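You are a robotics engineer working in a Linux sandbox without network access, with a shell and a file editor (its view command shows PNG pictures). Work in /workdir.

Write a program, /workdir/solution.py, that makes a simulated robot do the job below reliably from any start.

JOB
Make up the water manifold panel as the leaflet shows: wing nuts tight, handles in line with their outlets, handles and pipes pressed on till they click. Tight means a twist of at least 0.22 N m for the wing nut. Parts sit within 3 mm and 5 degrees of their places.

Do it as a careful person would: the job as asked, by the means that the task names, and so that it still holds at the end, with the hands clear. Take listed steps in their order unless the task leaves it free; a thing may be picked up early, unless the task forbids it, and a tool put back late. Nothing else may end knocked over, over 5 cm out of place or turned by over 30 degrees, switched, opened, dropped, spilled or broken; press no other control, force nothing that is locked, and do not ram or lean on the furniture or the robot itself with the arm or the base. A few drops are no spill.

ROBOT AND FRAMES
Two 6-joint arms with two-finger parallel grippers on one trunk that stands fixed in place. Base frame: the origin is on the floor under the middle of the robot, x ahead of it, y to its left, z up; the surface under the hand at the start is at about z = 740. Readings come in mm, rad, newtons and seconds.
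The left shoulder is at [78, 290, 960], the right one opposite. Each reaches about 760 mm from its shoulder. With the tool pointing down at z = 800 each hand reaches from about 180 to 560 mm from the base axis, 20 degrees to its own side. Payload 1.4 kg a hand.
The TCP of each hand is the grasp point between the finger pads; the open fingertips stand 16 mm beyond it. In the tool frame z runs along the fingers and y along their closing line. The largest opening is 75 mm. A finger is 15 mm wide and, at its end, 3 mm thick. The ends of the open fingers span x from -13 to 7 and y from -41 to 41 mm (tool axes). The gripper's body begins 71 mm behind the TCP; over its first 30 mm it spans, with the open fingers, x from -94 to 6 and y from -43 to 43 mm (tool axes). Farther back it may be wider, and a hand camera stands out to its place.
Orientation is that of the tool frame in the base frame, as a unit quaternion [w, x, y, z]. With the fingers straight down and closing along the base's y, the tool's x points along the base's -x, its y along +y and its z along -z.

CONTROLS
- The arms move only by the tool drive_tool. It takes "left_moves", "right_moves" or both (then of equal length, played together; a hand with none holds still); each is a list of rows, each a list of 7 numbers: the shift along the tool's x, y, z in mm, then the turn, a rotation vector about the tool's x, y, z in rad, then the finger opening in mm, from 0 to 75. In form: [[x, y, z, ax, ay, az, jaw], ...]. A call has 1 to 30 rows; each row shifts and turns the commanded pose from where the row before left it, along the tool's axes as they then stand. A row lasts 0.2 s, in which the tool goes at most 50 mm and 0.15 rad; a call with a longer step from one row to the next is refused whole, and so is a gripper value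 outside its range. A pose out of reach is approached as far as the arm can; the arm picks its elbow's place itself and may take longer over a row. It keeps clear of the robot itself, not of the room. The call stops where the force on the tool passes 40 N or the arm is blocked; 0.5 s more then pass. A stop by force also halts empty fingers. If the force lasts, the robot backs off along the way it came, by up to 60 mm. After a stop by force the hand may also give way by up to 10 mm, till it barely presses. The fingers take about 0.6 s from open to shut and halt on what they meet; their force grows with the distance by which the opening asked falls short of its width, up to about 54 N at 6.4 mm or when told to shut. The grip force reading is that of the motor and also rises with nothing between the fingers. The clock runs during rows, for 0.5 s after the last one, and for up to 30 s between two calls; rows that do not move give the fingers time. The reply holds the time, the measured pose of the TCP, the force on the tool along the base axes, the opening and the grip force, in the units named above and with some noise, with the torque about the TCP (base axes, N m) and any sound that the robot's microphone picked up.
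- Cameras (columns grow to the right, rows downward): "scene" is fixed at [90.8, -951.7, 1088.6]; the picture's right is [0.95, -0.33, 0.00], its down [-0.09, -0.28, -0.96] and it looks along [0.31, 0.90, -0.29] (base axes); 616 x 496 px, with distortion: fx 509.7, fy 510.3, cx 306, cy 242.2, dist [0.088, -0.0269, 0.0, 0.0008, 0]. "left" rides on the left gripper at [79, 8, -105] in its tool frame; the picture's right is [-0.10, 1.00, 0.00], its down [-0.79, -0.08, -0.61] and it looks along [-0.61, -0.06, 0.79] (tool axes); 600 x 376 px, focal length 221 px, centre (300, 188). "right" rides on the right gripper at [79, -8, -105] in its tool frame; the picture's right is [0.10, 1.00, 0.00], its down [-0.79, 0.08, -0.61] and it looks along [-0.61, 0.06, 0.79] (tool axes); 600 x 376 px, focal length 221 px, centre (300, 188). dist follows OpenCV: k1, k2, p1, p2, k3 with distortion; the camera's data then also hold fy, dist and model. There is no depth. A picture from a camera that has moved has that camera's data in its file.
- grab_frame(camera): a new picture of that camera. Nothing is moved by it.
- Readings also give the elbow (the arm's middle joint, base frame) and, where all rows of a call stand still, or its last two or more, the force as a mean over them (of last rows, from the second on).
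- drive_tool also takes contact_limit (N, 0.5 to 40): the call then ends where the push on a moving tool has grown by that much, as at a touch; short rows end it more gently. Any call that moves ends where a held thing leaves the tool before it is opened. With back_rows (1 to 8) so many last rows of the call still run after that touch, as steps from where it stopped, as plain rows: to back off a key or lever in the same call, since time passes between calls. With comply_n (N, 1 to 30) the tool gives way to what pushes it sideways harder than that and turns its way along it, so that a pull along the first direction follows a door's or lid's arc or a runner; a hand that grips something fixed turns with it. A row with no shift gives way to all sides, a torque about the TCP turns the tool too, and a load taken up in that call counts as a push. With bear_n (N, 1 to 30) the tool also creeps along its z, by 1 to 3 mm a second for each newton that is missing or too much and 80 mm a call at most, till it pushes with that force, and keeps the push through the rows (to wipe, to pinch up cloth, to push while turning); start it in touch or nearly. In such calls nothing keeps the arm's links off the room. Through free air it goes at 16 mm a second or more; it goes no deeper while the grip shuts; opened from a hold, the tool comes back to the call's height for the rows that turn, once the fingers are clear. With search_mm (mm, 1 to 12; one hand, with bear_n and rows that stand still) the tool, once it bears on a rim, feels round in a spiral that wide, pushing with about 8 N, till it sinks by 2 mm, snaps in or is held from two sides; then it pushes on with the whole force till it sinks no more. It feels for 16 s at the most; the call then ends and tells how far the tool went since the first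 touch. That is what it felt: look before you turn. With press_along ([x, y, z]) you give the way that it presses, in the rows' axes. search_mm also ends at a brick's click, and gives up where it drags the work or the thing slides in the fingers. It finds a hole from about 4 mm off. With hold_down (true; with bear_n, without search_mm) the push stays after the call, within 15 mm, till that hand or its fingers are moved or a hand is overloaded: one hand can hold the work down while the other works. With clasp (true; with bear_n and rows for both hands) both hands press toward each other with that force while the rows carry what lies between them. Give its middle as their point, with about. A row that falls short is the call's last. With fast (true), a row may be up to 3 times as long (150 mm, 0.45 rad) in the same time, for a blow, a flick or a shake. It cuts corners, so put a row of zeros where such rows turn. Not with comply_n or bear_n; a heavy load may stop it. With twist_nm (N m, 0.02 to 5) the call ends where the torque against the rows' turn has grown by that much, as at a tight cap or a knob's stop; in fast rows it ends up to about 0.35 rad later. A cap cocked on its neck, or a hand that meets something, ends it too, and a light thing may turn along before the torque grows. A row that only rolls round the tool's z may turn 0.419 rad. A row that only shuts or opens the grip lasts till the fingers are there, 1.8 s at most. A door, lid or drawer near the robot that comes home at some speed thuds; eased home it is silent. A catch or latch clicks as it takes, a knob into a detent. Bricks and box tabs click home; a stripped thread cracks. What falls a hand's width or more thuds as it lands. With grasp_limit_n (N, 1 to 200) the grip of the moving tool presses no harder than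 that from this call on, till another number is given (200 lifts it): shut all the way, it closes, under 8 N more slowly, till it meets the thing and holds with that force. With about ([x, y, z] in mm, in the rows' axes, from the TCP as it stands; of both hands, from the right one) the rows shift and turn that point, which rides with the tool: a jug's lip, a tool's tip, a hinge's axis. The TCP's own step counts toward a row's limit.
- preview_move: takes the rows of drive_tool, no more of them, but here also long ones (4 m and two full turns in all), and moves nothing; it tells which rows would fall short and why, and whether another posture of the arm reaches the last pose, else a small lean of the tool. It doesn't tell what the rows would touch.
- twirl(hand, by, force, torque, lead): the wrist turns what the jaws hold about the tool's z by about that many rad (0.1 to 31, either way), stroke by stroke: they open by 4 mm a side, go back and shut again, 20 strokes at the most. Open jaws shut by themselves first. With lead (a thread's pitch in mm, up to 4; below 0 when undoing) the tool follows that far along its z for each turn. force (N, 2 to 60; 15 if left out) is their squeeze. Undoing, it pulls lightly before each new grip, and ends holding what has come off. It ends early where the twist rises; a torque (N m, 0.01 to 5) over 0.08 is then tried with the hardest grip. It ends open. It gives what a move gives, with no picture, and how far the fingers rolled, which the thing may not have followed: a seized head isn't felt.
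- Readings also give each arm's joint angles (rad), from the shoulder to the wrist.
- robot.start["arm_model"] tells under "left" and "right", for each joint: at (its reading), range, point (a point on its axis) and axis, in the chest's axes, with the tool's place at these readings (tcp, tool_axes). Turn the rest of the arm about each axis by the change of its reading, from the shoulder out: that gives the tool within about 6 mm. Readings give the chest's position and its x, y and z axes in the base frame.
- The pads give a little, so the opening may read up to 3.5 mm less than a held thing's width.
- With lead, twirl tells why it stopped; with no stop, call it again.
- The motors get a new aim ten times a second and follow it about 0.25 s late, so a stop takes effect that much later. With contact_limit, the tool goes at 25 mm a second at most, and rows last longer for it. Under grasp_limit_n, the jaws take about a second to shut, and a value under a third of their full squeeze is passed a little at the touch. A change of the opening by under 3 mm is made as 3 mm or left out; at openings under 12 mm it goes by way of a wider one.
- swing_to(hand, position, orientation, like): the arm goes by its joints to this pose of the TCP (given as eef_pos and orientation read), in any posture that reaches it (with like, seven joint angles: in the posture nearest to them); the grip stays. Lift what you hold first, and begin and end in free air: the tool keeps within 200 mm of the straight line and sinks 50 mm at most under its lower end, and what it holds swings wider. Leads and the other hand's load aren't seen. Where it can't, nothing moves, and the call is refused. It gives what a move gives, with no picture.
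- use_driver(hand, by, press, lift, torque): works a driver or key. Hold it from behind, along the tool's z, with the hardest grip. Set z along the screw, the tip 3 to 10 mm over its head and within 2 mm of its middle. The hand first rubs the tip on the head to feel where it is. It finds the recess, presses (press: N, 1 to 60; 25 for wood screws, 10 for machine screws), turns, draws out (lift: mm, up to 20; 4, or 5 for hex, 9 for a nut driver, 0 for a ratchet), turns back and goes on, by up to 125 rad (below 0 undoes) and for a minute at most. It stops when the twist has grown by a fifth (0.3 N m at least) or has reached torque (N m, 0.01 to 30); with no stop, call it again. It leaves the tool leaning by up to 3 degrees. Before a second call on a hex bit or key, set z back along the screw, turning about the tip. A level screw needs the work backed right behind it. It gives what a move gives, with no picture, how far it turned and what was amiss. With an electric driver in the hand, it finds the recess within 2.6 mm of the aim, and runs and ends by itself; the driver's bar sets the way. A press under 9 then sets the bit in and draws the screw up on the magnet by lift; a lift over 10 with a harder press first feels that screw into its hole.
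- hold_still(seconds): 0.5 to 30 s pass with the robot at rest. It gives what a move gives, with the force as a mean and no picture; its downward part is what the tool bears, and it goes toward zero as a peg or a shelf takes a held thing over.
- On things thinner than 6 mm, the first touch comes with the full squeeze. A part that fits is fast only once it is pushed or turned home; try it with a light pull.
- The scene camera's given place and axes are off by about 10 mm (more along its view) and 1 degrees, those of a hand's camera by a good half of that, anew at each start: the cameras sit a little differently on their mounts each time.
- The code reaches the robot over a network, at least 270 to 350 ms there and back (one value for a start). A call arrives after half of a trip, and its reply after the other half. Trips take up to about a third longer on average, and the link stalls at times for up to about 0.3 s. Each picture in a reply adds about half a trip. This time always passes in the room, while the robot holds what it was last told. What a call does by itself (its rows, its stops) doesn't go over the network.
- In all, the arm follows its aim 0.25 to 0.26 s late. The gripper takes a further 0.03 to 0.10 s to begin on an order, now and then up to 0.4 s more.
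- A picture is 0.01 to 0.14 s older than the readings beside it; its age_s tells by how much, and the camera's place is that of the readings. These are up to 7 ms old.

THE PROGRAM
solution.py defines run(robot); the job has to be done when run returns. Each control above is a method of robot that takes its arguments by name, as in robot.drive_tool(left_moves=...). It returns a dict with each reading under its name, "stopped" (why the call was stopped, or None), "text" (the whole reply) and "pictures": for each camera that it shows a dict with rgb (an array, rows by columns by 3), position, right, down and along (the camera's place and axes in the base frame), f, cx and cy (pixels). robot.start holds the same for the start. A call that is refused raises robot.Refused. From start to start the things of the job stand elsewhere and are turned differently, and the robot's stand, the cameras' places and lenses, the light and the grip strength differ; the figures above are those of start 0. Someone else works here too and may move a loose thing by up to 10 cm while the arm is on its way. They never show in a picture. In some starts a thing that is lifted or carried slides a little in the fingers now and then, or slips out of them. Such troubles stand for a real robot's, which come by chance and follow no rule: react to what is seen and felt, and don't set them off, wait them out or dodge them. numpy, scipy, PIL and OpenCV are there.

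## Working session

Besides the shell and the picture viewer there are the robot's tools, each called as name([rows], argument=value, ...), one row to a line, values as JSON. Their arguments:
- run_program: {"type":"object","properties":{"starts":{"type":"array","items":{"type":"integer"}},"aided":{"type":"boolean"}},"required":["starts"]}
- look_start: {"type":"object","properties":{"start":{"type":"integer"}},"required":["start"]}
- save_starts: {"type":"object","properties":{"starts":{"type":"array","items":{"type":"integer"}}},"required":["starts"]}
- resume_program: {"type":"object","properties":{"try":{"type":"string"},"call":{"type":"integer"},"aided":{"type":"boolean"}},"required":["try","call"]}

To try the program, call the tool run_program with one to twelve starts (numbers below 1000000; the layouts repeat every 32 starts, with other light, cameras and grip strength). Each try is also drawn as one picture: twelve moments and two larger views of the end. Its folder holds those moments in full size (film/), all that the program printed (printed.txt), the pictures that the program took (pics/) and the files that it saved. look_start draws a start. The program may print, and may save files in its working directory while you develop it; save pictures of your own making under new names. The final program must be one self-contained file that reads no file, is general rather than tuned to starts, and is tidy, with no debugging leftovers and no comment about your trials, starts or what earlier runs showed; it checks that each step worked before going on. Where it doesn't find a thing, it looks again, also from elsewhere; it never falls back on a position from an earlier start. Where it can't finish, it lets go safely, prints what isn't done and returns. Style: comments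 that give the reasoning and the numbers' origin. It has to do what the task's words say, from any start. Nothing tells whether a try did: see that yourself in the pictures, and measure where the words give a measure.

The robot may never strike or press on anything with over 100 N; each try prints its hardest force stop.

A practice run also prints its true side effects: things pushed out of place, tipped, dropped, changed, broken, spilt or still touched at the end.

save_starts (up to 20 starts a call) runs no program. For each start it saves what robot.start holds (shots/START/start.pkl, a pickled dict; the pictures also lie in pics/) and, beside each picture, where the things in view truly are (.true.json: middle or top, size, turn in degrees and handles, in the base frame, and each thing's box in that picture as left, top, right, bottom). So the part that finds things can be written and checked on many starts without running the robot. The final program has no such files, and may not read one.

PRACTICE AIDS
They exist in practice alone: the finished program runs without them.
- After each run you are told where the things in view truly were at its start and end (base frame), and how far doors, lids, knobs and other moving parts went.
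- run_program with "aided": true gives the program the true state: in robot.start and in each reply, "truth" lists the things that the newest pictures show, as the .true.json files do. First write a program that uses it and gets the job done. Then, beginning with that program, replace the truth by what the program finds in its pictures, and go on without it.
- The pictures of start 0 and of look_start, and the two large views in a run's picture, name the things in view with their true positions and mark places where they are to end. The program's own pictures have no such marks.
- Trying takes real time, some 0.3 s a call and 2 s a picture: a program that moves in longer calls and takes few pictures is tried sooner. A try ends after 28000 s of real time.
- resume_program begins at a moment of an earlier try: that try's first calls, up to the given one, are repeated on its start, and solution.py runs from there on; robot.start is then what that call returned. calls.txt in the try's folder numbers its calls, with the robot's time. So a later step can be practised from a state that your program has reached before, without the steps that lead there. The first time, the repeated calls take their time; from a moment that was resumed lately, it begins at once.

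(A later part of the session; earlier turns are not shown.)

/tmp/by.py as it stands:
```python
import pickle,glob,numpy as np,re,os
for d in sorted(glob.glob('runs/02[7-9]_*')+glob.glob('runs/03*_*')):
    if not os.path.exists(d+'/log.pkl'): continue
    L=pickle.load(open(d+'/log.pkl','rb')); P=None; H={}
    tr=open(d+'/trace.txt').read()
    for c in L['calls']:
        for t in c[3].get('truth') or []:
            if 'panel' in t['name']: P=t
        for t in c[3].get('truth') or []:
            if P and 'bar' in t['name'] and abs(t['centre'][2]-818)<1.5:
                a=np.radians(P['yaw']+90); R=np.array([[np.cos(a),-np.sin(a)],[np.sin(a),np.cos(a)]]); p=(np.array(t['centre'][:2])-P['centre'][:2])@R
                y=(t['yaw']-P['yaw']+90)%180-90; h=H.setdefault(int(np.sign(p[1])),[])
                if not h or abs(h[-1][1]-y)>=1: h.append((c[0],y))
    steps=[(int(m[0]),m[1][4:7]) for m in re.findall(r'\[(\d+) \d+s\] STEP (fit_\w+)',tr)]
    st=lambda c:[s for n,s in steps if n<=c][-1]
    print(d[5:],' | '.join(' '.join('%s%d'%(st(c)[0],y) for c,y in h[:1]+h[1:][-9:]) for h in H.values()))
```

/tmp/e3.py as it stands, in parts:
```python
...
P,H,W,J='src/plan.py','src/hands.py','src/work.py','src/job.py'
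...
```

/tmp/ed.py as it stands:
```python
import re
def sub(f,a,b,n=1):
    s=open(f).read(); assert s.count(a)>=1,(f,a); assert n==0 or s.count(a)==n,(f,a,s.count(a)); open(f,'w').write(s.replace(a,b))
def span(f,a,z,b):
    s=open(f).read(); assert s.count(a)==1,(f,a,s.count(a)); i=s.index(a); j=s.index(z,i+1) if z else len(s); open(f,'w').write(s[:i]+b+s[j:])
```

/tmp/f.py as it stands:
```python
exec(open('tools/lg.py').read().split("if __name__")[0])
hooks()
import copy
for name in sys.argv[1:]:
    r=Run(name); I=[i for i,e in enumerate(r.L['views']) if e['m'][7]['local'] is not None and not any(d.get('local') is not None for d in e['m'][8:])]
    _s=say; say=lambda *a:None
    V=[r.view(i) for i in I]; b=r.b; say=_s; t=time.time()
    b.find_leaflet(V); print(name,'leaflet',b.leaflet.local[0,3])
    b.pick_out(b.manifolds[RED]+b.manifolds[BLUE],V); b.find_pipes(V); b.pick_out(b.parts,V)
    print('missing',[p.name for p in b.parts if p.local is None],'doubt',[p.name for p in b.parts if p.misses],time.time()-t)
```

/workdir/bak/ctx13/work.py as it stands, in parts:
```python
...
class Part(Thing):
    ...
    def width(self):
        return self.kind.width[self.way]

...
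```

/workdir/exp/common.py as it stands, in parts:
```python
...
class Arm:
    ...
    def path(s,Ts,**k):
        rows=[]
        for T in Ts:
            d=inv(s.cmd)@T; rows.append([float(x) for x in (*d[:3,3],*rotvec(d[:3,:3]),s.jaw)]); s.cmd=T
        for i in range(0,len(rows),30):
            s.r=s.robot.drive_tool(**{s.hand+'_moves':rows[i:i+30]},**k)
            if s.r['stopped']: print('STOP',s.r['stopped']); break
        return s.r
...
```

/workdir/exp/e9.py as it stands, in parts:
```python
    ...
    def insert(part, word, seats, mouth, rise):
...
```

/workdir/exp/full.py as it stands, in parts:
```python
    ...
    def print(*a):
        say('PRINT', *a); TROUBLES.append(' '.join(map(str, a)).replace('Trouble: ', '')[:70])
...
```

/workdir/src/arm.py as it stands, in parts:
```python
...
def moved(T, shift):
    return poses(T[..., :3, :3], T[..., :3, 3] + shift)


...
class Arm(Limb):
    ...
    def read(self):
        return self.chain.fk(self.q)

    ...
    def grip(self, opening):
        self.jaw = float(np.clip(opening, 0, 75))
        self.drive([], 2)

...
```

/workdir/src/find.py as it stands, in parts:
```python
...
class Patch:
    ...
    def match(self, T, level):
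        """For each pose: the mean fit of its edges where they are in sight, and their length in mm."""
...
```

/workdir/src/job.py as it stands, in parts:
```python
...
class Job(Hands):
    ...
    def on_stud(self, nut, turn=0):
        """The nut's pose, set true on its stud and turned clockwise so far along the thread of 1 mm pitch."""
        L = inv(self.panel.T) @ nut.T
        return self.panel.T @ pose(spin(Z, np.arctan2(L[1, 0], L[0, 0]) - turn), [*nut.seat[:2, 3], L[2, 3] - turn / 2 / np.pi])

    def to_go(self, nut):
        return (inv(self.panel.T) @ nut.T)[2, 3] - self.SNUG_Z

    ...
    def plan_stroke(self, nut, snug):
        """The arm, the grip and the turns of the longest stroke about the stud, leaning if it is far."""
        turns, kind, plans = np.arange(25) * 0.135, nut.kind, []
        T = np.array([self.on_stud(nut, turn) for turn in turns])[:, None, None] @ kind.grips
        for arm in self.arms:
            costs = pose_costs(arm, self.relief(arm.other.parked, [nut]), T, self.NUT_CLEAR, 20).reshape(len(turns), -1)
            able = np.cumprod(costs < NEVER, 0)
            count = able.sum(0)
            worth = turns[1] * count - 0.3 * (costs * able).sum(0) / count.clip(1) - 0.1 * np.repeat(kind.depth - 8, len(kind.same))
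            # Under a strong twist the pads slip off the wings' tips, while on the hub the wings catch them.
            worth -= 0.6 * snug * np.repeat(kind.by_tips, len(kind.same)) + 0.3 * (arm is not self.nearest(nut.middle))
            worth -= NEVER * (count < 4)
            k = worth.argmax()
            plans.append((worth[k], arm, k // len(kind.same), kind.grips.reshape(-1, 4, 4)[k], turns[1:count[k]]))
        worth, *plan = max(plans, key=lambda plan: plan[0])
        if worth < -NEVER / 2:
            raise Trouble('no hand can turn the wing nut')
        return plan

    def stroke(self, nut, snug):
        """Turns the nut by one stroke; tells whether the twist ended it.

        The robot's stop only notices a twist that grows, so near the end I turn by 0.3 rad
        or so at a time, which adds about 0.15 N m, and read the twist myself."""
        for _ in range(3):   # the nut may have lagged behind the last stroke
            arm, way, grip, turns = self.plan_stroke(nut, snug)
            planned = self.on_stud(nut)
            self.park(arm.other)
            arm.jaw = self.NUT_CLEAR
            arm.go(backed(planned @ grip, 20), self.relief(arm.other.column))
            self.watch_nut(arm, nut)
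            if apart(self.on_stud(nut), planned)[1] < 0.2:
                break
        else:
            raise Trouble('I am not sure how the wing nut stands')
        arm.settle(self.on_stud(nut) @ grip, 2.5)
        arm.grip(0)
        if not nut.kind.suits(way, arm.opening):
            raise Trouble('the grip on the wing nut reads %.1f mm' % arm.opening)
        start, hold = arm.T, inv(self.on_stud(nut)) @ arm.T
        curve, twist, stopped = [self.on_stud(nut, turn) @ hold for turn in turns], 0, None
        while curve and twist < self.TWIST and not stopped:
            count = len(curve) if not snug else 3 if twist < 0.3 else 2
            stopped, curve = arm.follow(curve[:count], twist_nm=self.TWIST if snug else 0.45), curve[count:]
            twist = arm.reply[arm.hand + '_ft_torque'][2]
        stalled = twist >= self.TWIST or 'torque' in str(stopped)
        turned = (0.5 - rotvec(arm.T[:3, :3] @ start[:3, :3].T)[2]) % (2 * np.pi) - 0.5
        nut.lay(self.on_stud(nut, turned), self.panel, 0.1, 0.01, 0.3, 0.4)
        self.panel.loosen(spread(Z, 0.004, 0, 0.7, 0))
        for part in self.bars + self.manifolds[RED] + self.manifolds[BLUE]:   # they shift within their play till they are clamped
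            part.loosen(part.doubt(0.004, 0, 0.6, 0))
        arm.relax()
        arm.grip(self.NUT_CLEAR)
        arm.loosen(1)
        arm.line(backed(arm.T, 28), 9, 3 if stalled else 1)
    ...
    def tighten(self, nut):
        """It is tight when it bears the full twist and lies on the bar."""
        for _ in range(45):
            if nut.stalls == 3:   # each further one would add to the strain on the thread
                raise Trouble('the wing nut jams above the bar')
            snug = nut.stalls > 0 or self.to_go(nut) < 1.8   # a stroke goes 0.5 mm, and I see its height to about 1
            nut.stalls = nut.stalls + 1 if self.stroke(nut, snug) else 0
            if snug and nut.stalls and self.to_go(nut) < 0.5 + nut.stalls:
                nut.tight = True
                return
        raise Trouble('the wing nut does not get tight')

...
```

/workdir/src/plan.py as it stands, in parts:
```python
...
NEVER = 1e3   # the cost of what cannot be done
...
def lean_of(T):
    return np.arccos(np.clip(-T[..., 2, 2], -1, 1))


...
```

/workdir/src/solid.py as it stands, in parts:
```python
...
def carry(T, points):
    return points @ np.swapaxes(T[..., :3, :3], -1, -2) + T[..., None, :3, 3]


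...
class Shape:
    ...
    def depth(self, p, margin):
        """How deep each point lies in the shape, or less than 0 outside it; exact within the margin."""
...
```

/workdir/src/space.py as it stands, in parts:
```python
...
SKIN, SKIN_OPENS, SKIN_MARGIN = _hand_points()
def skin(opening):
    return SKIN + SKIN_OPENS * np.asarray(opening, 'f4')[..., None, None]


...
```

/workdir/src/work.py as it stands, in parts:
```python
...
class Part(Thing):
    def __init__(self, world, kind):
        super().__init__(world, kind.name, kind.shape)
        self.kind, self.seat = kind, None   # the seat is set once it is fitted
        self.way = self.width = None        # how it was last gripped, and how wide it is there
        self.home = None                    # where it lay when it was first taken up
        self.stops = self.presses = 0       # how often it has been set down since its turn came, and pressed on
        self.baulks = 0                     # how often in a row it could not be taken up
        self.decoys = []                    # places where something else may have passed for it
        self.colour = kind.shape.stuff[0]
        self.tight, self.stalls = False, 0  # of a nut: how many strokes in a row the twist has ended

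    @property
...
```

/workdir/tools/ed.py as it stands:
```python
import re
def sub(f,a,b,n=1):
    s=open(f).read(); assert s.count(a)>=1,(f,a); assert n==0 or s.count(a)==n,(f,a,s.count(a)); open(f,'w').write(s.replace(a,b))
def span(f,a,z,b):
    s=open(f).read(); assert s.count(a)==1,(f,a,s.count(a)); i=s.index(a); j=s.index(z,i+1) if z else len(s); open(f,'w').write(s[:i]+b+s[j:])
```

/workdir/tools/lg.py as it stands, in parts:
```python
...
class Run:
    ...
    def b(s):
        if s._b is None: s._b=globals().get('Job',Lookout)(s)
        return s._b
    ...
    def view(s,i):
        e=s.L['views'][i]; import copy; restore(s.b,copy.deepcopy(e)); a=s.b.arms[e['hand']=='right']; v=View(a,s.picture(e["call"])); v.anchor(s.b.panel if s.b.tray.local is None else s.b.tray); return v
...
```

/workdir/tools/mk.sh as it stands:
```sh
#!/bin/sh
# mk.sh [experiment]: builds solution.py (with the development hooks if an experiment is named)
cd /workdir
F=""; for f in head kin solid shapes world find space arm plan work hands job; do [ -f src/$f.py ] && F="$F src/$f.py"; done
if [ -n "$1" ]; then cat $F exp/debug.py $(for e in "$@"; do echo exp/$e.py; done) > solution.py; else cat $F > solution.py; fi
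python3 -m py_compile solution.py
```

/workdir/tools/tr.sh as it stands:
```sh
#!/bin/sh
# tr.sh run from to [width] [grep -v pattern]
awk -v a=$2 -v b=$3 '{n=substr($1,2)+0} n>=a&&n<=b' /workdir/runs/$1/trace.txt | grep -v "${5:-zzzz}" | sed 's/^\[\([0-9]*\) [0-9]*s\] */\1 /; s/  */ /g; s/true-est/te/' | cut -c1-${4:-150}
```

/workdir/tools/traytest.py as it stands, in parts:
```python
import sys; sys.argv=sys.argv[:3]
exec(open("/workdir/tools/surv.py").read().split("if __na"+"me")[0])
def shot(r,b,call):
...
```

```bash
cd /workdir; cat >> /tmp/by.py <<'EOF'
    for h in H.values():
        for (c0,y0),(c1,y1) in zip(h,h[1:]):
            if y1-y0>=2 and d[5:] in ('031_start4','030_start4','030_start15','029_start8','030_start30'):
                print('   JUMP',c0,y0,c1,y1)
                for l in tr.split('\n'):
                    m=re.match(r'\[(\d+) ',l)
                    if m and c1-22<=int(m[1])<=c1+1 and 'settle' not in l: print('      ',l[:170])
EOF
python3 /tmp/by.py | grep -A12 JUMP | grep "^  " | sed 's/  */ /g' | head -70
```

```text
 JUMP 383 0.0 457 2.0
 [440 1209s] STROKE r w15 d8 lean 20 plan 1.49 False z 54.3 6N/0.12 10N/0.11 3N/0.09 12N/0.10
 [443 1215s] look 97 r pan 0.84 winnut 0.88 true-est [ 0.4 0.1 -0.1] yaw 34 tilt 0
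 [452 1247s] STROKE r w38 d8 lean 30 plan 1.62 False z 54.0 8N/0.09 9N/0.10 9N/0.08 9N/0.15
 [455 1253s] look 98 r pan 0.83 winnut 0.88 true-est [0.4 0.1 0.3] yaw -57 tilt 0
 JUMP 457 2.0 506 4.0
 [488 1374s] STROKE r w15 d8 lean 20 plan 1.49 False z 53.2 8N/0.10 11N/0.08 11N/0.11 7N/0.14
 [491 1380s] look 101 r pan 0.84 winnut 0.89 true-est [ 0.3 0.1 -0. ] yaw 38 tilt 0
 [501 1418s] STROKE r w38 d8 lean 30 plan 1.76 False z 52.9 6N/0.12 7N/0.13 9N/0.14 9N/0.12 10N/0.11
 [504 1422s] look 102 r pan 0.78 winnut 0.87 true-est [0.4 0.2 0.4] yaw -61 tilt 0
 JUMP 372 0.0 426 2.0
 [407 802s] look 78 l pan 0.75 winnut 0.93 [ 0.4 -0.1 13.9] t0.1 y0.0 true-est [ 0.4 -0.8 0.3] yaw -45 tilt 1
 [408 806s] down [0.2 0.1 7.9] t0.0 y0.1 push 0 F [-4.6, 3.3, 0.0] 
 [409 812s] down [ 0.1 -0.1 5.8] t0.2 y-0.0 push 0 F [-8.5, 5.5, 3.2] 
 [410 819s] down [ 0.2 -0.4 6.1] t0.3 y-0.1 push 3 F [-6.6, 3.3, 4.2] 
 [411 825s] down [-0.8 1.5 0.1] t0.7 y0.1 push 6 F [-0.3, -0.7, 3.4] 
 [414 835s] look 79 l pan 0.72 winnut 0.87 [-0.7 0.9 -0.3] t0.5 y-0.1 true-est [ 0.4 -0.8 0.5] yaw -44 tilt 0
 [418 843s] look 80 l pan 0.82 winnut 0.85 true-est [-0.3 -0. 0.8] yaw -44 tilt 0
 [418 843s] CHECK wing nut [ 0.1 0.1 -0.6] t0.3 y0.1 true-est [-0.3 -0. 0.8] yaw -44 tilt 0
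 [424 853s] look 81 r pan 0.78 winnut 0.84 true-est [-0.2 -0.1 0.6] yaw -44 tilt 0
 JUMP 598 0.0 652 4.0
 [632 1467s] STROKE r w15 d11 lean 30 plan 1.62 False z 53.7 8N/0.06 9N/0.13 12N/0.09 8N/0.11
 [636 1474s] look 101 r pan 0.71 winnut 0.84 true-est [-0. -0. -0.4] yaw 62 tilt 0
 [646 1516s] STROKE r w38 d8 lean 40 plan 1.76 False z 53.3 7N/0.07 7N/0.11 9N/0.13 10N/0.11 9N/0.13
 [650 1522s] look 102 r pan 0.79 winnut 0.89 true-est [-0.1 0. 0.1] yaw -37 tilt 0
 JUMP 464 -1.0 523 4.0
 [501 1234s] look 94 r pan 0.65 winnut 0.96 true-est [ 0.6 0.1 -0.2] yaw -35 tilt 0
 [507 1257s] STROKE r w15 d8 lean 30 plan 1.49 False z 56.2 11N/0.16
 [511 1264s] look 95 r pan 0.73 winnut 0.90 true-est [ 0.7 0. -0. ] yaw 61 tilt 0
 [517 1287s] STROKE r w38 d8 lean 30 plan 1.62 False z 55.9 11N/0.15
 [521 1294s] look 96 r pan 0.70 winnut 0.85 true-est [ 0.6 0.1 -0.7] yaw -31 tilt 0
 JUMP 665 2.0 666 4.0
 [647 1706s] STROKE r w15 d8 lean 40 plan 1.76 False z 52.9 8N/0.13 8N/0.05 7N/0.10 8N/0.12 7N/0.12
 [651 1712s] look 107 r pan 0.67 winnut 0.96 true-est [-0.3 0.1 0.1] yaw 56 tilt 0
 [660 1737s] STROKE r w38 d8 lean 30 plan 1.49 False z 52.8 9N/0.11 10N/0.14 10N/0.14 11N/0.11
 [664 1743s] look 108 r pan 0.74 winnut 0.86 true-est [-0.4 0.2 -0.6] yaw -28 tilt 0
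 JUMP 577 2.0 692 4.0
 [673 1767s] STROKE r w15 d8 lean 20 plan 1.62 False z 53.8 2N/0.13 10N/0.13 10N/0.14 11N/0.14
 [677 1773s] look 113 r pan 0.83 winnut 0.93 true-est [-0.3 0.1 -0.7] yaw 42 tilt 0
 [686 1802s] STROKE r w38 d8 lean 20 plan 1.49 False z 53.7 4N/0.12 9N/0.10 7N/0.10 11N/0.14
 [690 1807s] look 114 r pan 0.73 winnut 0.84 true-est [-0.3 0. -0.3] yaw -42 tilt 0
 JUMP 335 0.0 604 4.0
 [585 1618s] STROKE r w15 d8 lean 20 plan 1.49 False z 53.8 6N/0.13 11N/0.12 7N/0.10 11N/0.15
 [589 1624s] look 101 r pan 0.78 winnut 0.89 true-est [-0.3 0.1 -0.6] yaw 43 tilt 0
 [598 1658s] STROKE r w38 d8 lean 20 plan 1.62 False z 53.5 4N/0.12 4N/0.12 10N/0.10 11N/0.14
 [602 1664s] look 102 r pan 0.82 winnut 0.84 true-est [-0.3 0. -0.3] yaw -49 tilt 0
```

```bash
cd /workdir; grep -h -B1 "STROKE.*True" <(grep -h "STROKE" runs/02[7-9]_*/trace.txt runs/03*/trace.txt) | grep -v "^--" | sed 's/^\[[0-9]* [0-9]*s\] *STROKE //; s/[0-9]*N\///g' | awk '{if($0~/True/) print prev " => " $0; prev=$0}' | sed 's/lean /l/g; s/plan /p/g; s/False //; s/True //; s/  */ /g' | cut -c1-170; grep -n "def nut_shape" -A10 src/shapes.py; grep -n "^FINGER\|^BAR_Z\|BAR_Z" src/shapes.py
```

```text
r w38 d8 l30 p1.62 z 52.5 0.07 0.11 0.19 0.35 => l w38 d8 l50 p1.08 z 51.6 0.50 0.64
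r w38 d8 l10 p3.11 z 52.5 0.13 0.11 0.09 0.09 0.09 0.08 0.09 0.11 => r w38 d8 l10 p3.11 z 52.3 0.09 0.17 0.34 0.48 0.58
r w15 d11 l10 p3.11 z 52.7 0.03 0.08 0.09 0.09 0.10 0.18 0.28 0.34 => r w15 d11 l10 p3.11 z 53.2 0.40 0.47 0.60
r w38 d8 l10 p3.24 z 52.7 0.12 0.07 0.10 0.08 0.09 0.10 0.11 0.05 => r w38 d8 l10 p3.11 z 52.6 0.17 0.30 0.44 0.56 0.66
r w15 d8 l30 p1.62 z 56.6 0.08 => r w38 d8 l30 p1.62 z 56.3 -0.04
r w38 d8 l30 p1.62 z 52.4 0.09 0.08 0.09 0.23 => r w15 d8 l30 p1.62 z 51.8 0.37 0.41 0.48 0.39 0.65
r w15 d11 l10 p3.11 z 52.1 0.10 0.08 0.09 0.07 0.10 0.09 0.26 0.38 => r w15 d11 l10 p3.24 z 52.9 0.50 0.56 0.65
r w38 d8 l10 p3.11 z 52.5 0.11 0.10 0.08 0.10 0.07 0.09 0.09 0.08 => r w38 d8 l10 p3.11 z 52.4 0.11 0.07 0.24 0.33 0.47 0.64
r w15 d11 l10 p3.11 z 52.9 0.04 0.09 0.12 0.12 0.11 0.10 0.11 0.10 => r w15 d11 l10 p3.11 z 52.6 0.06 0.09 0.24 0.36 0.50 0.60
l w15 d11 l0 p3.24 z 52.8 0.11 0.09 0.12 0.10 0.11 0.10 0.17 0.33 => l w15 d11 l10 p3.11 z 53.0 0.44 0.54 0.42 0.74
r w38 d8 l0 p3.24 z 52.7 0.11 0.09 0.09 0.07 0.10 0.09 0.08 0.06 => r w38 d8 l0 p3.11 z 52.7 0.15 0.32 0.44 0.51 0.67
l w15 d11 l20 p1.62 z 52.6 0.10 0.09 0.07 0.18 => l w38 d8 l20 p1.49 z 52.4 0.35 0.48 0.65
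r w38 d8 l10 p3.11 z 52.6 0.08 0.10 0.12 0.07 0.08 0.08 0.07 0.09 => r w38 d8 l10 p3.24 z 52.4 0.15 0.33 0.45 0.57 0.72
r w15 d8 l30 p1.49 z 52.0 0.09 0.09 0.13 0.19 => r w38 d8 l30 p1.62 z 52.1 0.30 0.43 0.56 0.68
l w38 d8 l40 p1.22 z 53.0 0.11 0.11 0.12 => l w15 d8 l30 p1.08 z 53.1 0.65
r w15 d8 l30 p1.62 z 57.0 0.10 => r w38 d8 l40 p1.76 z 56.7 -0.14
r w38 d8 l10 p3.11 z 52.7 0.08 0.09 0.09 0.09 0.05 0.06 0.08 0.07 => r w38 d8 l10 p3.11 z 52.5 0.15 0.26 0.41 0.55 0.71
r w38 d8 l30 p1.89 z 51.8 0.52 -0.24 => r w38 d8 l30 p1.76 z 52.0 0.43 -0.02 0.44 0.56 0.66
r w15 d8 l30 p1.62 z 52.0 0.25 0.33 0.45 0.44 0.47 => r w38 d8 l30 p1.89 z 51.8 -0.07 0.23 0.42 0.50 0.60
r w38 d8 l10 p3.24 z 52.6 0.08 0.11 0.12 0.11 0.09 0.08 0.07 0.08 => r w38 d8 l10 p3.11 z 52.3 0.15 0.26 0.47 0.50 0.62
r w15 d8 l30 p1.76 z 55.7 0.14 => r w38 d8 l20 p1.49 z 55.5 -0.12
r w38 d8 l20 p1.62 z 52.5 0.11 0.12 0.07 0.10 => r w15 d8 l20 p1.62 z 52.4 0.19 0.31 0.39 0.50 0.61
r w38 d8 l10 p3.11 z 53.0 0.09 0.10 0.10 0.12 0.11 0.11 0.08 0.12 => r w38 d8 l0 p3.24 z 52.8 0.11 0.10 0.10 0.11 0.11 0.27 0.66
r w38 d8 l10 p3.11 z 52.9 0.09 0.06 0.08 0.07 0.11 0.07 0.10 0.15 => r w38 d8 l0 p3.24 z 52.7 0.29 0.47 0.60
r w15 d11 l10 p3.24 z 52.9 0.13 0.08 0.06 0.08 0.08 0.10 0.25 0.40 => r w15 d11 l0 p3.11 z 53.3 0.51 0.33 0.72
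r w38 d8 l10 p3.24 z 52.6 0.10 0.14 0.09 0.11 0.11 0.10 0.17 0.32 => r w38 d8 l10 p3.11 z 52.7 0.47 0.59
r w38 d8 l31 p2.16 z 51.9 0.45 -0.09 -0.16 => l w15 d8 l30 p1.49 z 52.1 0.41 0.46 0.30 0.74
r w15 d11 l10 p3.11 z 52.4 0.10 0.09 0.09 0.09 0.08 0.11 0.05 0.10 => r w15 d11 l10 p3.11 z 52.2 0.22 0.36 0.28 0.31 0.36 0.49 1.07
r w38 d8 l10 p3.11 z 52.4 0.11 0.12 0.06 0.12 0.12 0.12 0.19 0.24 => r w38 d8 l10 p3.11 z 52.3 0.41 0.52 0.67
r w15 d8 l20 p1.62 z 52.4 0.29 0.37 0.49 0.56 0.56 => r w38 d8 l30 p1.62 z 52.3 -0.51
r w38 d8 l0 p3.11 z 52.7 0.05 0.15 0.08 0.10 0.09 0.09 0.09 0.08 => r w38 d8 l10 p3.11 z 52.4 0.10 0.24 0.44 0.53 0.72
r w38 d8 l0 p3.11 z 52.8 0.11 0.08 0.06 0.07 0.10 0.18 0.31 0.42 => r w38 d8 l0 p3.24 z 52.7 0.57 0.68
r w15 d11 l10 p3.11 z 53.1 0.11 0.07 0.10 0.12 0.08 0.09 0.08 0.11 => r w15 d11 l0 p3.24 z 53.2 0.18 0.38 0.44 0.54 0.59
59:def nut_shape():
60-    """The wings lie along x; the origin is the middle of the hub's underside."""
61-    wing = np.array([(6.8, 2.3), (12.1, 4), (18.9, 12.2), (18.5, 17), (17.3, 19.7), (12.3, 19.6), (6, 10)])
62-    return Shape([rod(STEEL, 2, (0, 0), 7.8, 0, 11, taper=0.89), rod(HOLE, 2, (0, 0), 3.35, -0.05, 11.05, sides=12)]
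63-                 + [prism(STEEL, 1, wing * [k, 1], -1.6, 1.6) for k in (1, -1)])
64-
65-
66-def bar_shape():
67-    return Shape([box(BLACK, -52, 52, -8, 8, 0, 11.8), rod(HOLE, 2, (0, 0), 4, -0.05, 11.85, sides=12)])
68-
69-
10:STUD_Y, STUD_TOP, BAR_Z = 92, 66, 40
99:FINGER = np.array([[15.3, -3.6, 5.5, 0.4, 1.5], [13, -6.6, 6, 0.2, 1.8], [10, -9.7, 6.3, 0.1, 2.3], [0, -18, 5.8, 0.2, 4.1],
```

```bash
cd /workdir; grep -n "STROKE.*\(z 53.1 [0-9]*N/0.65$\|0.27 [0-9]*N/0.66$\|1.07$\|-0.51$\|N/-0.24$\|N/-0.16$\)" runs/0[23]*/trace.txt | cut -c1-200; cat exp/debug.py | head -60
```

```text
runs/030_start15/trace.txt:347:[990 2532s] STROKE r w38 d8 lean 30 plan 1.89 False z 51.8  8N/0.52 1N/-0.24
runs/030_start4/trace.txt:449:[1012 2756s] STROKE r w38 d8 lean 0 plan 3.24 True z 52.8  7N/0.11 10N/0.10 2N/0.10 8N/0.11 10N/0.11 7N/0.27 8N/0.66
runs/031_start30/trace.txt:359:[914 2568s] STROKE r w38 d8 lean 31 plan 2.16 False z 51.9  9N/0.45 13N/-0.09 2N/-0.16
runs/031_start37/trace.txt:244:[533 1558s] STROKE r w15 d11 lean 10 plan 3.11 True z 52.2  10N/0.22 8N/0.36 11N/0.28 10N/0.31 10N/0.36 6N/0.49 10N/1.07
runs/031_start4/trace.txt:305:[676 1898s] STROKE r w38 d8 lean 30 plan 1.62 True z 52.3  7N/-0.51

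# ---- development only
import pickle, time, os, sys, traceback, copy
np.set_printoptions(suppress=True, linewidth=200, precision=2)
LOG = dict(views=[], calls=[]); T0 = time.time(); NCALL = [0]; VERBOSE = [0]; START = [None]; BENCH = [None]
def say(*a):
    s = '[%d %.0fs] ' % (NCALL[0], time.time() - T0) + ' '.join(str(x) for x in a)
    open('trace.txt', 'a').write(s + '\n')
def err(A, B):
    return np.r_[A[:3, 3] - B[:3, 3], np.degrees(rotvec(A[:3, :3] @ B[:3, :3].T))].round(1)
class Spy:
    def __init__(s, r): s.r = r; s.start = r.start; s.Refused = r.Refused; s.truth = r.start.get('truth')
    def __getattr__(s, n):
        f = getattr(s.r, n)
        def g(**k):
            NCALL[0] += 1; out = f(**k)
            if out.get('truth'): s.truth = out['truth']
            LOG['calls'].append((NCALL[0], n, k, {a: b for a, b in out.items() if a not in ('pictures', 'text')}))
            if n != 'grab_frame':
                h = k.get('hand') or ('left' if 'left_moves' in k else 'right')
                extra = [l for l in out['text'].split('\n') if not l.startswith(('time', 'left', 'right', 'chest', 'stopped')) and 'so far' not in l]
                if VERBOSE[0] or out['stopped'] or extra:
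                    say('   ', len(k.get(h + '_moves', [])), {a: b for a, b in k.items() if 'moves' not in a}, out.get(h + '_eef_pos'), 'F', out.get(h + '_mean force', out.get(h + '_force')), 'M', out.get(h + '_ft_torque'), 'o', out.get(h + '_opening'), (out['stopped'] or '')[:80], extra or '')
            return out
        return g
def state(b):
    m = b.world.members
    return dict(P=b.world.P.copy(), m=[{k: (('ref', m.index(v)) if any(v is x for x in m) else v) for k, v in t.__dict__.items()
        if k in ('local', 'carrier', 'error', 'q', 'q_seen', 'load', 'balance', 'aim', 'jaw', 'held', 'mount', 'seat', 'opening', 'way', 'width', 'baulks', 'stops', 'presses', 'home', 'trim', 'misses', 'tight', 'stalls')} for t in m], leaflet=b.leaflet.local.copy())
def restore(b, s):
    if 'leaflet' in s: b.leaflet.local = s['leaflet']
    m = b.world.members; b.world.P = s['P'].copy() if 'P' in s else b.world.P
    for t, d in zip(m, s['m']):
        for k, v in d.items():
            if k not in ('opening',): setattr(t, k, m[v[1]] if isinstance(v, tuple) and len(v) and isinstance(v[0], str) and v[0] == 'ref' else v)
        if 'opening' in d: t.set(t.q, d['opening'])
def mark(b, name):
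    say('MARK', name); pickle.dump(dict(state(b), call=NCALL[0], start=START[0]), open('mark_%s.pkl' % name, 'wb'))
def short(t): return ''.join(w[:3] for w in t.name.split()[:2])
def hook(cls, name):
    def deco(g):
        f = getattr(cls, name); setattr(cls, name, lambda s, *a, **k: g(f, s, *a, **k))
    return deco
def log_view(b, v):
    st = state(b); del st['P']; LOG['views'].append(dict(copy.deepcopy(st), call=NCALL[0], hand=v.limb.hand, report={b.world.members.index(t): r for t, r in v.report.items()})); v.index = len(LOG['views']) - 1
def hooks():
    @hook(Lookout, '__init__')
    def _(f, b, robot): f(b, robot); BENCH[0] = b
    @hook(View, 'anchor')
    def _(f, v, thing):
        f(v, thing); b = BENCH[0]; log_view(b, v); arm = v.limb
        say(' look', v.index, arm.hand[0], ' '.join('%s %.2f' % (short(t), q) for t, (q, n) in v.report.items() if n > 25 and (q < .45 and t.name != 'fingers' or t is arm.held or t is b.panel or t is WATCH[0])), *[f(b, arm) for f in NOTE])
    @hook(Lookout, 'look')
    def _(f, b, arm, watch=None, *a, **k): WATCH[0] = watch; return f(b, arm, watch, *a, **k)
    @hook(Search, 'share')
    def _(f, s, T):
        q = f(s, T); say(' search', s.kind.name, s.point.round(), '->', carry(T, s.kind.shape.middle[None])[0].round(), 'tilt %.0f' % np.degrees(np.arccos(T[2, 2].clip(-1, 1))), '%.2f' % q); return q
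    for name in MORE: name()
WATCH = [None]; MORE = []; NOTE = []
def dump(): LOG['start'] = START[0]; pickle.dump(LOG, open('log.pkl', 'wb'))
```

```bash
cd /workdir; grep -n "STROKE.*z 53.1 .*0.65" runs/0[23]*/trace.txt | cut -c1-200; sh tools/tr.sh 030_start15 975 1015 190 settle; sh tools/tr.sh 031_start30 900 936 190 settle;  sh tools/tr.sh 031_start4 655 680 190 settle; sh tools/tr.sh 030_start4 1000 1016 190 settle
```

```text
runs/029_start8/trace.txt:391:[831 2488s] STROKE l w15 d8 lean 30 plan 1.08 True z 53.1  3N/0.65
975 STROKE r w15 d8 lean 30 plan 1.62 False z 51.9 7N/0.26 9N/0.42 10N/0.51 9N/0.52 11N/0.35
979 look 134 r pan 0.67 winnut 0.76 te [0.5 0. 0.3] yaw 80 tilt 0
983 look 135 r pan 0.75 winnut 0.79 te [0.5 0.1 0.2] yaw 80 tilt 0
987 5 {'twist_nm': 0.58} [534.8, -63.4, 842.9] F [-0.1, 1.2, 0.2] M [-0.11, -0.11, -0.28] o 23.1 stopped in row 5 (right hand): the held thing left the tool; the commanded pose 
990 STROKE r w38 d8 lean 30 plan 1.89 False z 51.8 8N/0.52 1N/-0.24
994 look 136 r pan 0.76 winnut 0.68 te [ 0.6 -0. 0.3] yaw 71 tilt 0
998 look 137 r pan 0.74 winnut 0.81 te [ 0.5 -0. 0.3] yaw 71 tilt 0
1010 look 138 r pan 0.73 redpip 0.40 winnut 0.75 te [ 0.7 -0.2 0.1] yaw 81 tilt 0
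1010 STROKE r w38 d8 lean 30 plan 1.76 True z 52.0 9N/0.43 13N/-0.02 8N/0.44 5N/0.56 10N/0.66
1010 MARK 07
1010 STEP fit_handle red handle
1010 ROUTE red handle [ 525. -445. 763.] tilt 1 cost 8.7 right w 40 d 7 lean [ 9. 10.] goal None [ 405. -433. 755.] 4s
1014 look 139 r redpip 0.25 redhan 0.86 te [-3.4 1.6 -0.1] yaw -11 tilt 0
900 look 134 l pan 0.70 winnut 0.95 te [ 1.4 -0.2 0.2] yaw -89 tilt 0
906 look 135 r pan 0.80 winnut 0.94 te [ 1.4 -0.2 0.1] yaw -89 tilt 0
911 5 {'twist_nm': 0.58} [498.8, -9.1, 839.9] F [1.1, 0.9, -2.2] M [0.01, 0.15, -0.2] o 2.9 stopped in row 5 (right hand): the held thing left the tool; the commanded pose 
914 STROKE r w38 d8 lean 31 plan 2.16 False z 51.9 9N/0.45 13N/-0.09 2N/-0.16
920 look 136 l pan 0.66 winnut 0.84 te [-0.6 -0. 0.1] yaw -61 tilt 0
924 look 137 l pan 0.80 winnut 0.80 te [-0.4 0.1 -0.1] yaw -61 tilt 0
935 look 138 l pan 0.80 winnut 0.83 te [-0.7 -0.2 0.1] yaw 79 tilt 0
935 STROKE l w15 d8 lean 30 plan 1.49 True z 52.1 8N/0.41 9N/0.46 8N/0.30 8N/0.74
935 MARK 07
935 STEP fit_handle red handle
935 ROUTE red handle [ 352. -366. 763.] tilt 1 cost 2.5 right w 16.0 d 10 lean [21. 20.] goal 0 [ 561. -134. 811.] 1s
664 STROKE r w15 d8 lean 20 plan 1.62 False z 52.4 10N/0.29 3N/0.37 10N/0.49 9N/0.56 12N/0.56
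668 look 107 r pan 0.70 winnut 0.85 te [-0.2 -0. -0.1] yaw 49 tilt 0
671 5 {'twist_nm': 0.58} [477.8, -38.5, 843.8] F [-7.1, -1.7, -0.4] M [-0.24, -0.25, -0.65] o 36.3 stopped in row 4 (right hand): the torque grew by the amount asked; the commande 
676 look 108 r pan 0.73 winnut 0.87 te [-0.3 -0. -0.1] yaw 52 tilt 0
676 STROKE r w38 d8 lean 30 plan 1.62 True z 52.3 7N/-0.51
676 MARK 06
676 STEP fit_nut wing nut
676 ROUTE wing nut [ 495. -512. 764.] tilt 0 cost 5.4 right w 37.6 d 10.5 lean [3. 0.] goal 0 [ 491. -221. 830.] 1s
680 look 109 r redpip 0.36 redpip 0.34 winnut 0.79 te [ 3.6 1.1 -0.1] yaw -74 tilt 0
1012 look 152 r pan 0.90 clabar 0.13 winnut 0.65 te [ 0.6 -0.1 -0.6] yaw -75 tilt 0
1012 STROKE r w38 d8 lean 0 plan 3.24 True z 52.8 7N/0.11 10N/0.10 2N/0.10 8N/0.11 10N/0.11 7N/0.27 8N/0.66
1012 MARK 07
1012 STEP fit_handle red handle
1012 ROUTE red handle [ 362. -369. 763.] tilt 1 cost 2.0 right w 16 d 10 lean [20. 20.] goal 0 [ 557. -182. 811.] 1s
1016 look 153 r pan 0.89 redhan 0.85 bluhan 0.44 te [ 1.4 0.7 -0.2] yaw 0 tilt 0
```

```bash
cd /workdir; python3 - <<'EOF'
import sys; sys.path.insert(0,'/workdir/tools')
from ed import *
sub('src/job.py',"""        T = np.array([self.on_stud(nut, turn) for turn in turns])[:, None, None] @ kind.grips
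""","""        # The fingers' ends keep 1.5 mm over the bar, or they would shut on it too: near it they take the hub higher up.
        ends = carry(kind.grips, skin(kind.width)[:, None, SKIN[:, 2] > 9])[..., 2].min(-1)
        grips = moved(kind.grips, (1.2 - self.to_go(nut) - ends).clip(0, 5)[..., None] * Z)
        T = np.array([self.on_stud(nut, turn) for turn in turns])[:, None, None] @ grips
""")
sub('src/job.py',"""            worth -= NEVER * (count < 4)
""","""            if nut.stalls:   # another kind of grip tells best whether it was the nut that stopped the last one
                worth -= 2 * np.repeat(kind.width == kind.width[nut.way], len(kind.same))
            worth -= NEVER * (count < 4)
""")
sub('src/job.py',"kind.grips.reshape(-1, 4, 4)[k], turns[1:count[k]]","grips.reshape(-1, 4, 4)[k], turns[1:count[k]]")
sub('src/job.py',"""            arm, way, grip, turns = self.plan_stroke(nut, snug)
            planned""","""            arm, way, grip, turns = self.plan_stroke(nut, snug)
            planned""")
sub('src/job.py',"""        start, hold = arm.T, inv(self.on_stud(nut)) @ arm.T
""","""        nut.way, start, hold = way, arm.T, inv(self.on_stud(nut)) @ arm.T
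""")
sub('src/job.py',"""            twist = arm.reply[arm.hand + '_ft_torque'][2]
""","""            twist = arm.reply[arm.hand + '_ft_torque'][2]
            nut.twists.append(twist)
""")
sub('src/job.py',"""        \"\"\"It is tight when it bears the full twist and lies on the bar.\"\"\"
""","""        \"\"\"It is tight when it bears the full twist and lies on the bar.

        Its twist builds up over a radian or more; one that comes all at once may be the hand meeting something.\"\"\"
""")
sub('src/job.py',"""            if snug and nut.stalls and self.to_go(nut) < 0.5 + nut.stalls:
""","""            sure = nut.stalls > 1 or nut.stalls and max(nut.twists[-4:-1], default=0) > 0.27
            if snug and sure and self.to_go(nut) < 0.5 + nut.stalls:
""")
sub('src/work.py',"""        self.tight, self.stalls = False, 0  # of a nut: how many strokes in a row the twist has ended
""","""        self.tight, self.stalls = False, 0  # of a nut: how many strokes in a row the twist has ended,
        self.twists = []                    # and all twists that were read while it was turned
""")
EOF
cat > /tmp/ps.py <<'EOF'
exec(open("/workdir/tools/lg.py").read().split("if __na"+"me")[0])
r=Run('029_start8'); I=[i for i,e in enumerate(r.L['views']) if 800<e['call']<832]; print(I)
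for name,i in (('029_start8',I[-2]),('031_start4',101),('031_start4',107),('031_start30',137)):
    r=Run(name); r.view(i); b=r.b; nut=[n for n in b.nuts if n.seat is not None and not n.tight][0]
    for st in (0,1):
        nut.stalls=st; arm,way,grip,turns=b.plan_stroke(nut,True); nut.way=way; k=nut.kind
        P=carry(inv(b.panel.T)@b.on_stud(nut)@grip,skin(k.width[way]))
        print(name,'to_go %.1f'%b.to_go(nut),arm.hand,k.width[way],k.depth[way],'lean %.0f'%np.degrees(lean_of(nut.T@grip)),turns[-1],'lowest %.1f'%P[:,2].min(),'lift',min(np.linalg.norm(G[:3,3]-grip[:3,3]) for G in k.grips[way]).round(1))
EOF
OMP_NUM_THREADS=1 python3 /tmp/ps.py; sh tools/tr.sh 029_start8 795 835 170 settle
```

```text
[138, 139, 140]
029_start8 to_go 0.2 left 14.8 8.0 lean 40 1.62 lowest 53.9 lift 5.0
029_start8 to_go 0.2 left 14.8 8.0 lean 40 1.62 lowest 53.9 lift 5.0
031_start4 to_go 0.9 right 37.6 8.0 lean 30 1.62 lowest 57.0 lift 0.0
031_start4 to_go 0.9 left 14.8 8.0 lean 40 0.9450000000000001 lowest 54.0 lift 4.3
031_start4 to_go -0.5 right 37.6 8.0 lean 20 1.62 lowest 56.2 lift 0.0
031_start4 to_go -0.5 left 14.8 8.0 lean 40 1.08 lowest 53.2 lift 5.0
031_start30 to_go -0.5 left 14.8 8.0 lean 30 2.43 lowest 53.5 lift 5.0
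031_start30 to_go -0.5 left 14.8 8.0 lean 30 2.43 lowest 53.5 lift 5.0
795 STROKE l w15 d8 lean 30 plan 0.68 False z 53.2 12N/0.12 12N/0.09
800 look 137 r pan 0.82 winnut 0.88 te [-1.4 -0. -0.1] yaw 37 tilt 0
808 STROKE r w38 d8 lean 40 plan 0.95 False z 53.2 10N/0.13 6N/0.14 3N/0.07
813 look 138 l pan 0.75 winnut 0.96 te [-1.4 -0.1 0. ] yaw -17 tilt 0
821 STROKE l w38 d8 lean 40 plan 1.22 False z 53.0 8N/0.11 6N/0.11 11N/0.12
824 look 139 l pan 0.78 winnut 0.93 te [-1.3 0. 0.2] yaw -86 tilt 0
831 look 140 l pan 0.77 winnut 0.81 te [-1.2 -0.2 0.1] yaw -88 tilt 0
831 STROKE l w15 d8 lean 30 plan 1.08 True z 53.1 3N/0.65
831 MARK 07
831 STEP fit_handle red handle
831 ROUTE red handle [ 422. -307. 763.] tilt 1 cost 5.7 right w 16 d 10 lean [40. 40.] goal 0 [ 626. -122. 811.] 1s
```

```bash
cd /workdir; sed -i "s/'tight', 'stalls')}/'tight', 'stalls', 'twists')}/" exp/debug.py; sh tools/mk.sh full; mkdir -p bak/ctx18; cp src/*.py bak/ctx18/; df -h /workdir | tail -1
```

```text
/dev/vda        252G  5.5G   76G   7% /
```

run_program(starts=[36,40,3,55], aided=true)

```text
start 36: the program ran to its end; ended at 3208 s after 1462 calls; force stops 0; side effects: none; picture: runs/032_start36/film.png
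truly, at the start (base frame, mm): manifold panel middle [484.0, -126.0, 796.0], turned -89.0 degrees; hot manifold middle [530.0, -348.0, 779.0], turned -179.0 degrees; clamp bar middle [429.0, -458.0, 760.0], turned 1.0 degrees; cold manifold middle [521.0, 97.0, 779.0], turned 1.0 degrees; clamp bar middle [416.0, 202.0, 760.0], turned 1.0 degrees; wing nut middle [492.0, -508.0, 764.0], turned -163.0 degrees; red valve handle middle [661.0, -144.0, 754.0], turned -119.0 degrees; red pipe stub middle [616.0, -469.0, 799.0], turned -89.0 degrees; red valve handle middle [361.0, -364.0, 763.0], turned -89.0 degrees; red pipe stub middle [556.0, -470.0, 799.0], turned -89.0 degrees; red valve handle middle [326.0, -424.0, 763.0], turned 134.0 degrees; red pipe stub middle [496.0, -471.0, 799.0], turned -89.0 degrees; wing nut middle [353.0, 226.0, 764.0], turned -89.0 degrees; blue valve handle middle [321.0, -175.0, 763.0], turned -85.0 degrees; blue pipe stub middle [603.0, 221.0, 799.0], turned -89.0 degrees; blue valve handle middle [329.0, -41.0, 763.0], turned -7.0 degrees
truly, at the end (base frame, mm): manifold panel middle [485.0, -126.0, 796.0], turned -89.0 degrees; hot manifold middle [551.0, -119.0, 803.0], turned -89.0 degrees; clamp bar middle [486.0, -219.0, 818.0], turned 91.0 degrees; cold manifold middle [420.0, -122.0, 803.0], turned 91.0 degrees; clamp bar middle [483.0, -35.0, 818.0], turned 94.0 degrees; wing nut middle [487.0, -218.0, 834.0], turned -132.0 degrees; red valve handle middle [551.0, -75.0, 820.0], turned -89.0 degrees; red pipe stub middle [592.0, -74.0, 854.0], turned -56.0 degrees; red valve handle middle [553.0, -175.0, 820.0], turned -90.0 degrees; red pipe stub middle [593.0, -124.0, 854.0], turned -56.0 degrees; red valve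 handle middle [552.0, -125.0, 820.0], turned 91.0 degrees; red pipe stub middle [594.0, -174.0, 854.0], turned -38.0 degrees; wing nut middle [484.0, -34.0, 834.0], turned 144.0 degrees; blue valve handle middle [419.0, -128.0, 820.0], turned -89.0 degrees; blue pipe stub middle [379.0, -179.0, 854.0], turned -150.0 degrees; blue valve handle middle [420.0, -178.0, 820.0], turned -90.0 degrees
0 troubles: The panel is made up.

start 40: the program ran to its end; ended at 3823 s after 1748 calls; force stops 1, the hardest at 41 N; side effects: none; picture: runs/032_start40/film.png
truly, at the start (base frame, mm): manifold panel middle [547.0, -95.0, 796.0], turned -89.0 degrees; hot manifold middle [592.0, -317.0, 779.0], turned -179.0 degrees; clamp bar middle [491.0, -426.0, 760.0], turned 1.0 degrees; cold manifold middle [584.0, 128.0, 779.0], turned 1.0 degrees; clamp bar middle [479.0, 234.0, 760.0], turned 1.0 degrees; wing nut middle [561.0, -402.0, 761.0], turned 171.0 degrees; red valve handle middle [406.0, -319.0, 763.0], turned -78.0 degrees; red pipe stub middle [678.0, -438.0, 799.0], turned -89.0 degrees; red valve handle middle [358.0, -360.0, 748.0], turned 149.0 degrees; red pipe stub middle [618.0, -439.0, 799.0], turned -89.0 degrees; red valve handle middle [357.0, -202.0, 749.0], turned 33.0 degrees; red pipe stub middle [558.0, -440.0, 799.0], turned -89.0 degrees; wing nut middle [416.0, 257.0, 764.0], turned -89.0 degrees; blue valve handle middle [389.0, 31.0, 763.0], turned -172.0 degrees; blue pipe stub middle [666.0, 252.0, 799.0], turned -89.0 degrees; blue valve handle middle [415.0, 137.0, 763.0], turned -89.0 degrees
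truly, at the end (base frame, mm): manifold panel middle [554.0, -94.0, 796.0], turned -89.0 degrees; hot manifold middle [620.0, -87.0, 803.0], turned -89.0 degrees; clamp bar middle [555.0, -186.0, 818.0], turned 91.0 degrees; cold manifold middle [489.0, -90.0, 803.0], turned 91.0 degrees; clamp bar middle [552.0, -2.0, 818.0], turned 90.0 degrees; wing nut middle [556.0, -186.0, 834.0], turned 67.0 degrees; red valve handle middle [622.0, -143.0, 820.0], turned -88.0 degrees; red pipe stub middle [661.0, -42.0, 854.0], turned -44.0 degrees; red valve handle middle [620.0, -43.0, 820.0], turned 93.0 degrees; red pipe stub middle [662.0, -92.0, 854.0], turned -41.0 degrees; red valve handle middle [621.0, -93.0, 820.0], turned -89.0 degrees; red pipe stub middle [663.0, -142.0, 854.0], turned -46.0 degrees; wing nut middle [552.0, -2.0, 834.0], turned 175.0 degrees; blue valve handle middle [488.0, -146.0, 820.0], turned 91.0 degrees; blue pipe stub middle [447.0, -147.0, 854.0], turned -131.0 degrees; blue valve handle middle [487.0, -46.0, 820.0], turned -89.0 degrees
2 troubles: the red pipe has not clicked; the red pipe has not clicked; The panel is made up.

start 3: the program ran to its end; ended at 4610 s after 1890 calls; force stops 0; side effects: none; picture: runs/032_start3/film.png
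truly, at the start (base frame, mm): manifold panel middle [393.0, -240.0, 796.0], turned -90.0 degrees; hot manifold middle [434.0, -463.0, 779.0], turned 180.0 degrees; clamp bar middle [331.0, -570.0, 760.0], turned 0.0 degrees; cold manifold middle [434.0, -18.0, 779.0], turned 0.0 degrees; clamp bar middle [332.0, 90.0, 760.0], turned 0.0 degrees; wing nut middle [449.0, -549.0, 761.0], turned -22.0 degrees; red valve handle middle [274.0, -543.0, 763.0], turned 109.0 degrees; red pipe stub middle [518.0, -585.0, 799.0], turned -90.0 degrees; red valve handle middle [283.0, -450.0, 763.0], turned 157.0 degrees; red pipe stub middle [458.0, -585.0, 799.0], turned -90.0 degrees; red valve handle middle [308.0, -649.0, 749.0], turned 101.0 degrees; red pipe stub middle [398.0, -585.0, 799.0], turned -90.0 degrees; wing nut middle [266.0, 123.0, 761.0], turned -127.0 degrees; blue valve handle middle [232.0, -264.0, 763.0], turned 41.0 degrees; blue pipe stub middle [519.0, 105.0, 799.0], turned -90.0 degrees; blue valve handle middle [282.0, 5.0, 763.0], turned -162.0 degrees
truly, at the end (base frame, mm): manifold panel middle [392.0, -240.0, 796.0], turned -90.0 degrees; hot manifold middle [459.0, -235.0, 803.0], turned -90.0 degrees; clamp bar middle [392.0, -148.0, 818.0], turned 90.0 degrees; cold manifold middle [326.0, -233.0, 803.0], turned 90.0 degrees; clamp bar middle [392.0, -332.0, 818.0], turned -90.0 degrees; wing nut middle [392.0, -148.0, 834.0], turned 12.0 degrees; red valve handle middle [460.0, -241.0, 820.0], turned 90.0 degrees; red pipe stub middle [518.0, -585.0, 799.0], turned -90.0 degrees; red valve handle middle [460.0, -291.0, 820.0], turned -90.0 degrees; red pipe stub middle [458.0, -585.0, 799.0], turned -90.0 degrees; red valve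 handle middle [315.0, -10.0, 774.0], turned 143.0 degrees; red pipe stub middle [398.0, -585.0, 799.0], turned -90.0 degrees; wing nut middle [392.0, -332.0, 834.0], turned 71.0 degrees; blue valve handle middle [325.0, -289.0, 820.0], turned 90.0 degrees; blue pipe stub middle [518.0, 105.0, 799.0], turned -90.0 degrees; blue valve handle middle [325.0, -189.0, 820.0], turned 90.0 degrees
8 troubles: the clamp bar is not right on its seat; I do not find a red handle; I do not find a red handle; I do not find a red handle; I do not find a red handle; I find no way to grip the red handle and put it in place; I do not find a red handle; Not done: 3 x red pipe not fitted, 3 x blue pipe not fitted, 1 x red h

start 55: the program ran to its end; ended at 3677 s after 1671 calls; force stops 0; side effects: none; picture: runs/032_start55/film.png
truly, at the start (base frame, mm): manifold panel middle [548.0, -95.0, 796.0], turned -90.0 degrees; hot manifold middle [590.0, -317.0, 779.0], turned -180.0 degrees; clamp bar middle [488.0, -426.0, 760.0], turned 0.0 degrees; cold manifold middle [587.0, 128.0, 779.0], turned 0.0 degrees; clamp bar middle [483.0, 234.0, 760.0], turned 0.0 degrees; wing nut middle [405.0, -443.0, 761.0], turned 152.0 degrees; red valve handle middle [425.0, -263.0, 763.0], turned 126.0 degrees; red pipe stub middle [675.0, -439.0, 799.0], turned -90.0 degrees; red valve handle middle [421.0, -331.0, 763.0], turned -90.0 degrees; red pipe stub middle [615.0, -440.0, 799.0], turned -90.0 degrees; red valve handle middle [408.0, -374.0, 763.0], turned 143.0 degrees; red pipe stub middle [555.0, -440.0, 799.0], turned -90.0 degrees; wing nut middle [412.0, 147.0, 761.0], turned 130.0 degrees; blue valve handle middle [357.0, 227.0, 748.0], turned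 -1.0 degrees; blue pipe stub middle [670.0, 251.0, 799.0], turned -90.0 degrees; blue valve handle middle [383.0, 17.0, 763.0], turned 1.0 degrees
truly, at the end (base frame, mm): manifold panel middle [550.0, -94.0, 796.0], turned -90.0 degrees; hot manifold middle [615.0, -88.0, 803.0], turned -90.0 degrees; clamp bar middle [550.0, -186.0, 818.0], turned 88.0 degrees; cold manifold middle [485.0, -88.0, 803.0], turned 90.0 degrees; clamp bar middle [550.0, -2.0, 818.0], turned 90.0 degrees; wing nut middle [550.0, -186.0, 834.0], turned 83.0 degrees; red valve handle middle [617.0, -144.0, 820.0], turned 90.0 degrees; red pipe stub middle [658.0, -44.0, 854.0], turned -38.0 degrees; red valve handle middle [617.0, -94.0, 820.0], turned -89.0 degrees; red pipe stub middle [658.0, -94.0, 854.0], turned -27.0 degrees; red valve handle middle [617.0, -44.0, 820.0], turned 91.0 degrees; red pipe stub middle [658.0, -144.0, 854.0], turned -27.0 degrees; wing nut middle [550.0, -2.0, 834.0], turned -24.0 degrees; blue valve handle middle [483.0, -44.0, 820.0], turned -91.0 degrees; blue pipe stub middle [442.0, -144.0, 854.0], turned -137.0 degrees; blue valve handle middle [483.0, -144.0, 820.0], turned -90.0 degrees
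1 troubles: the cold manifold slipped out of the fingers; The panel is made up.
```

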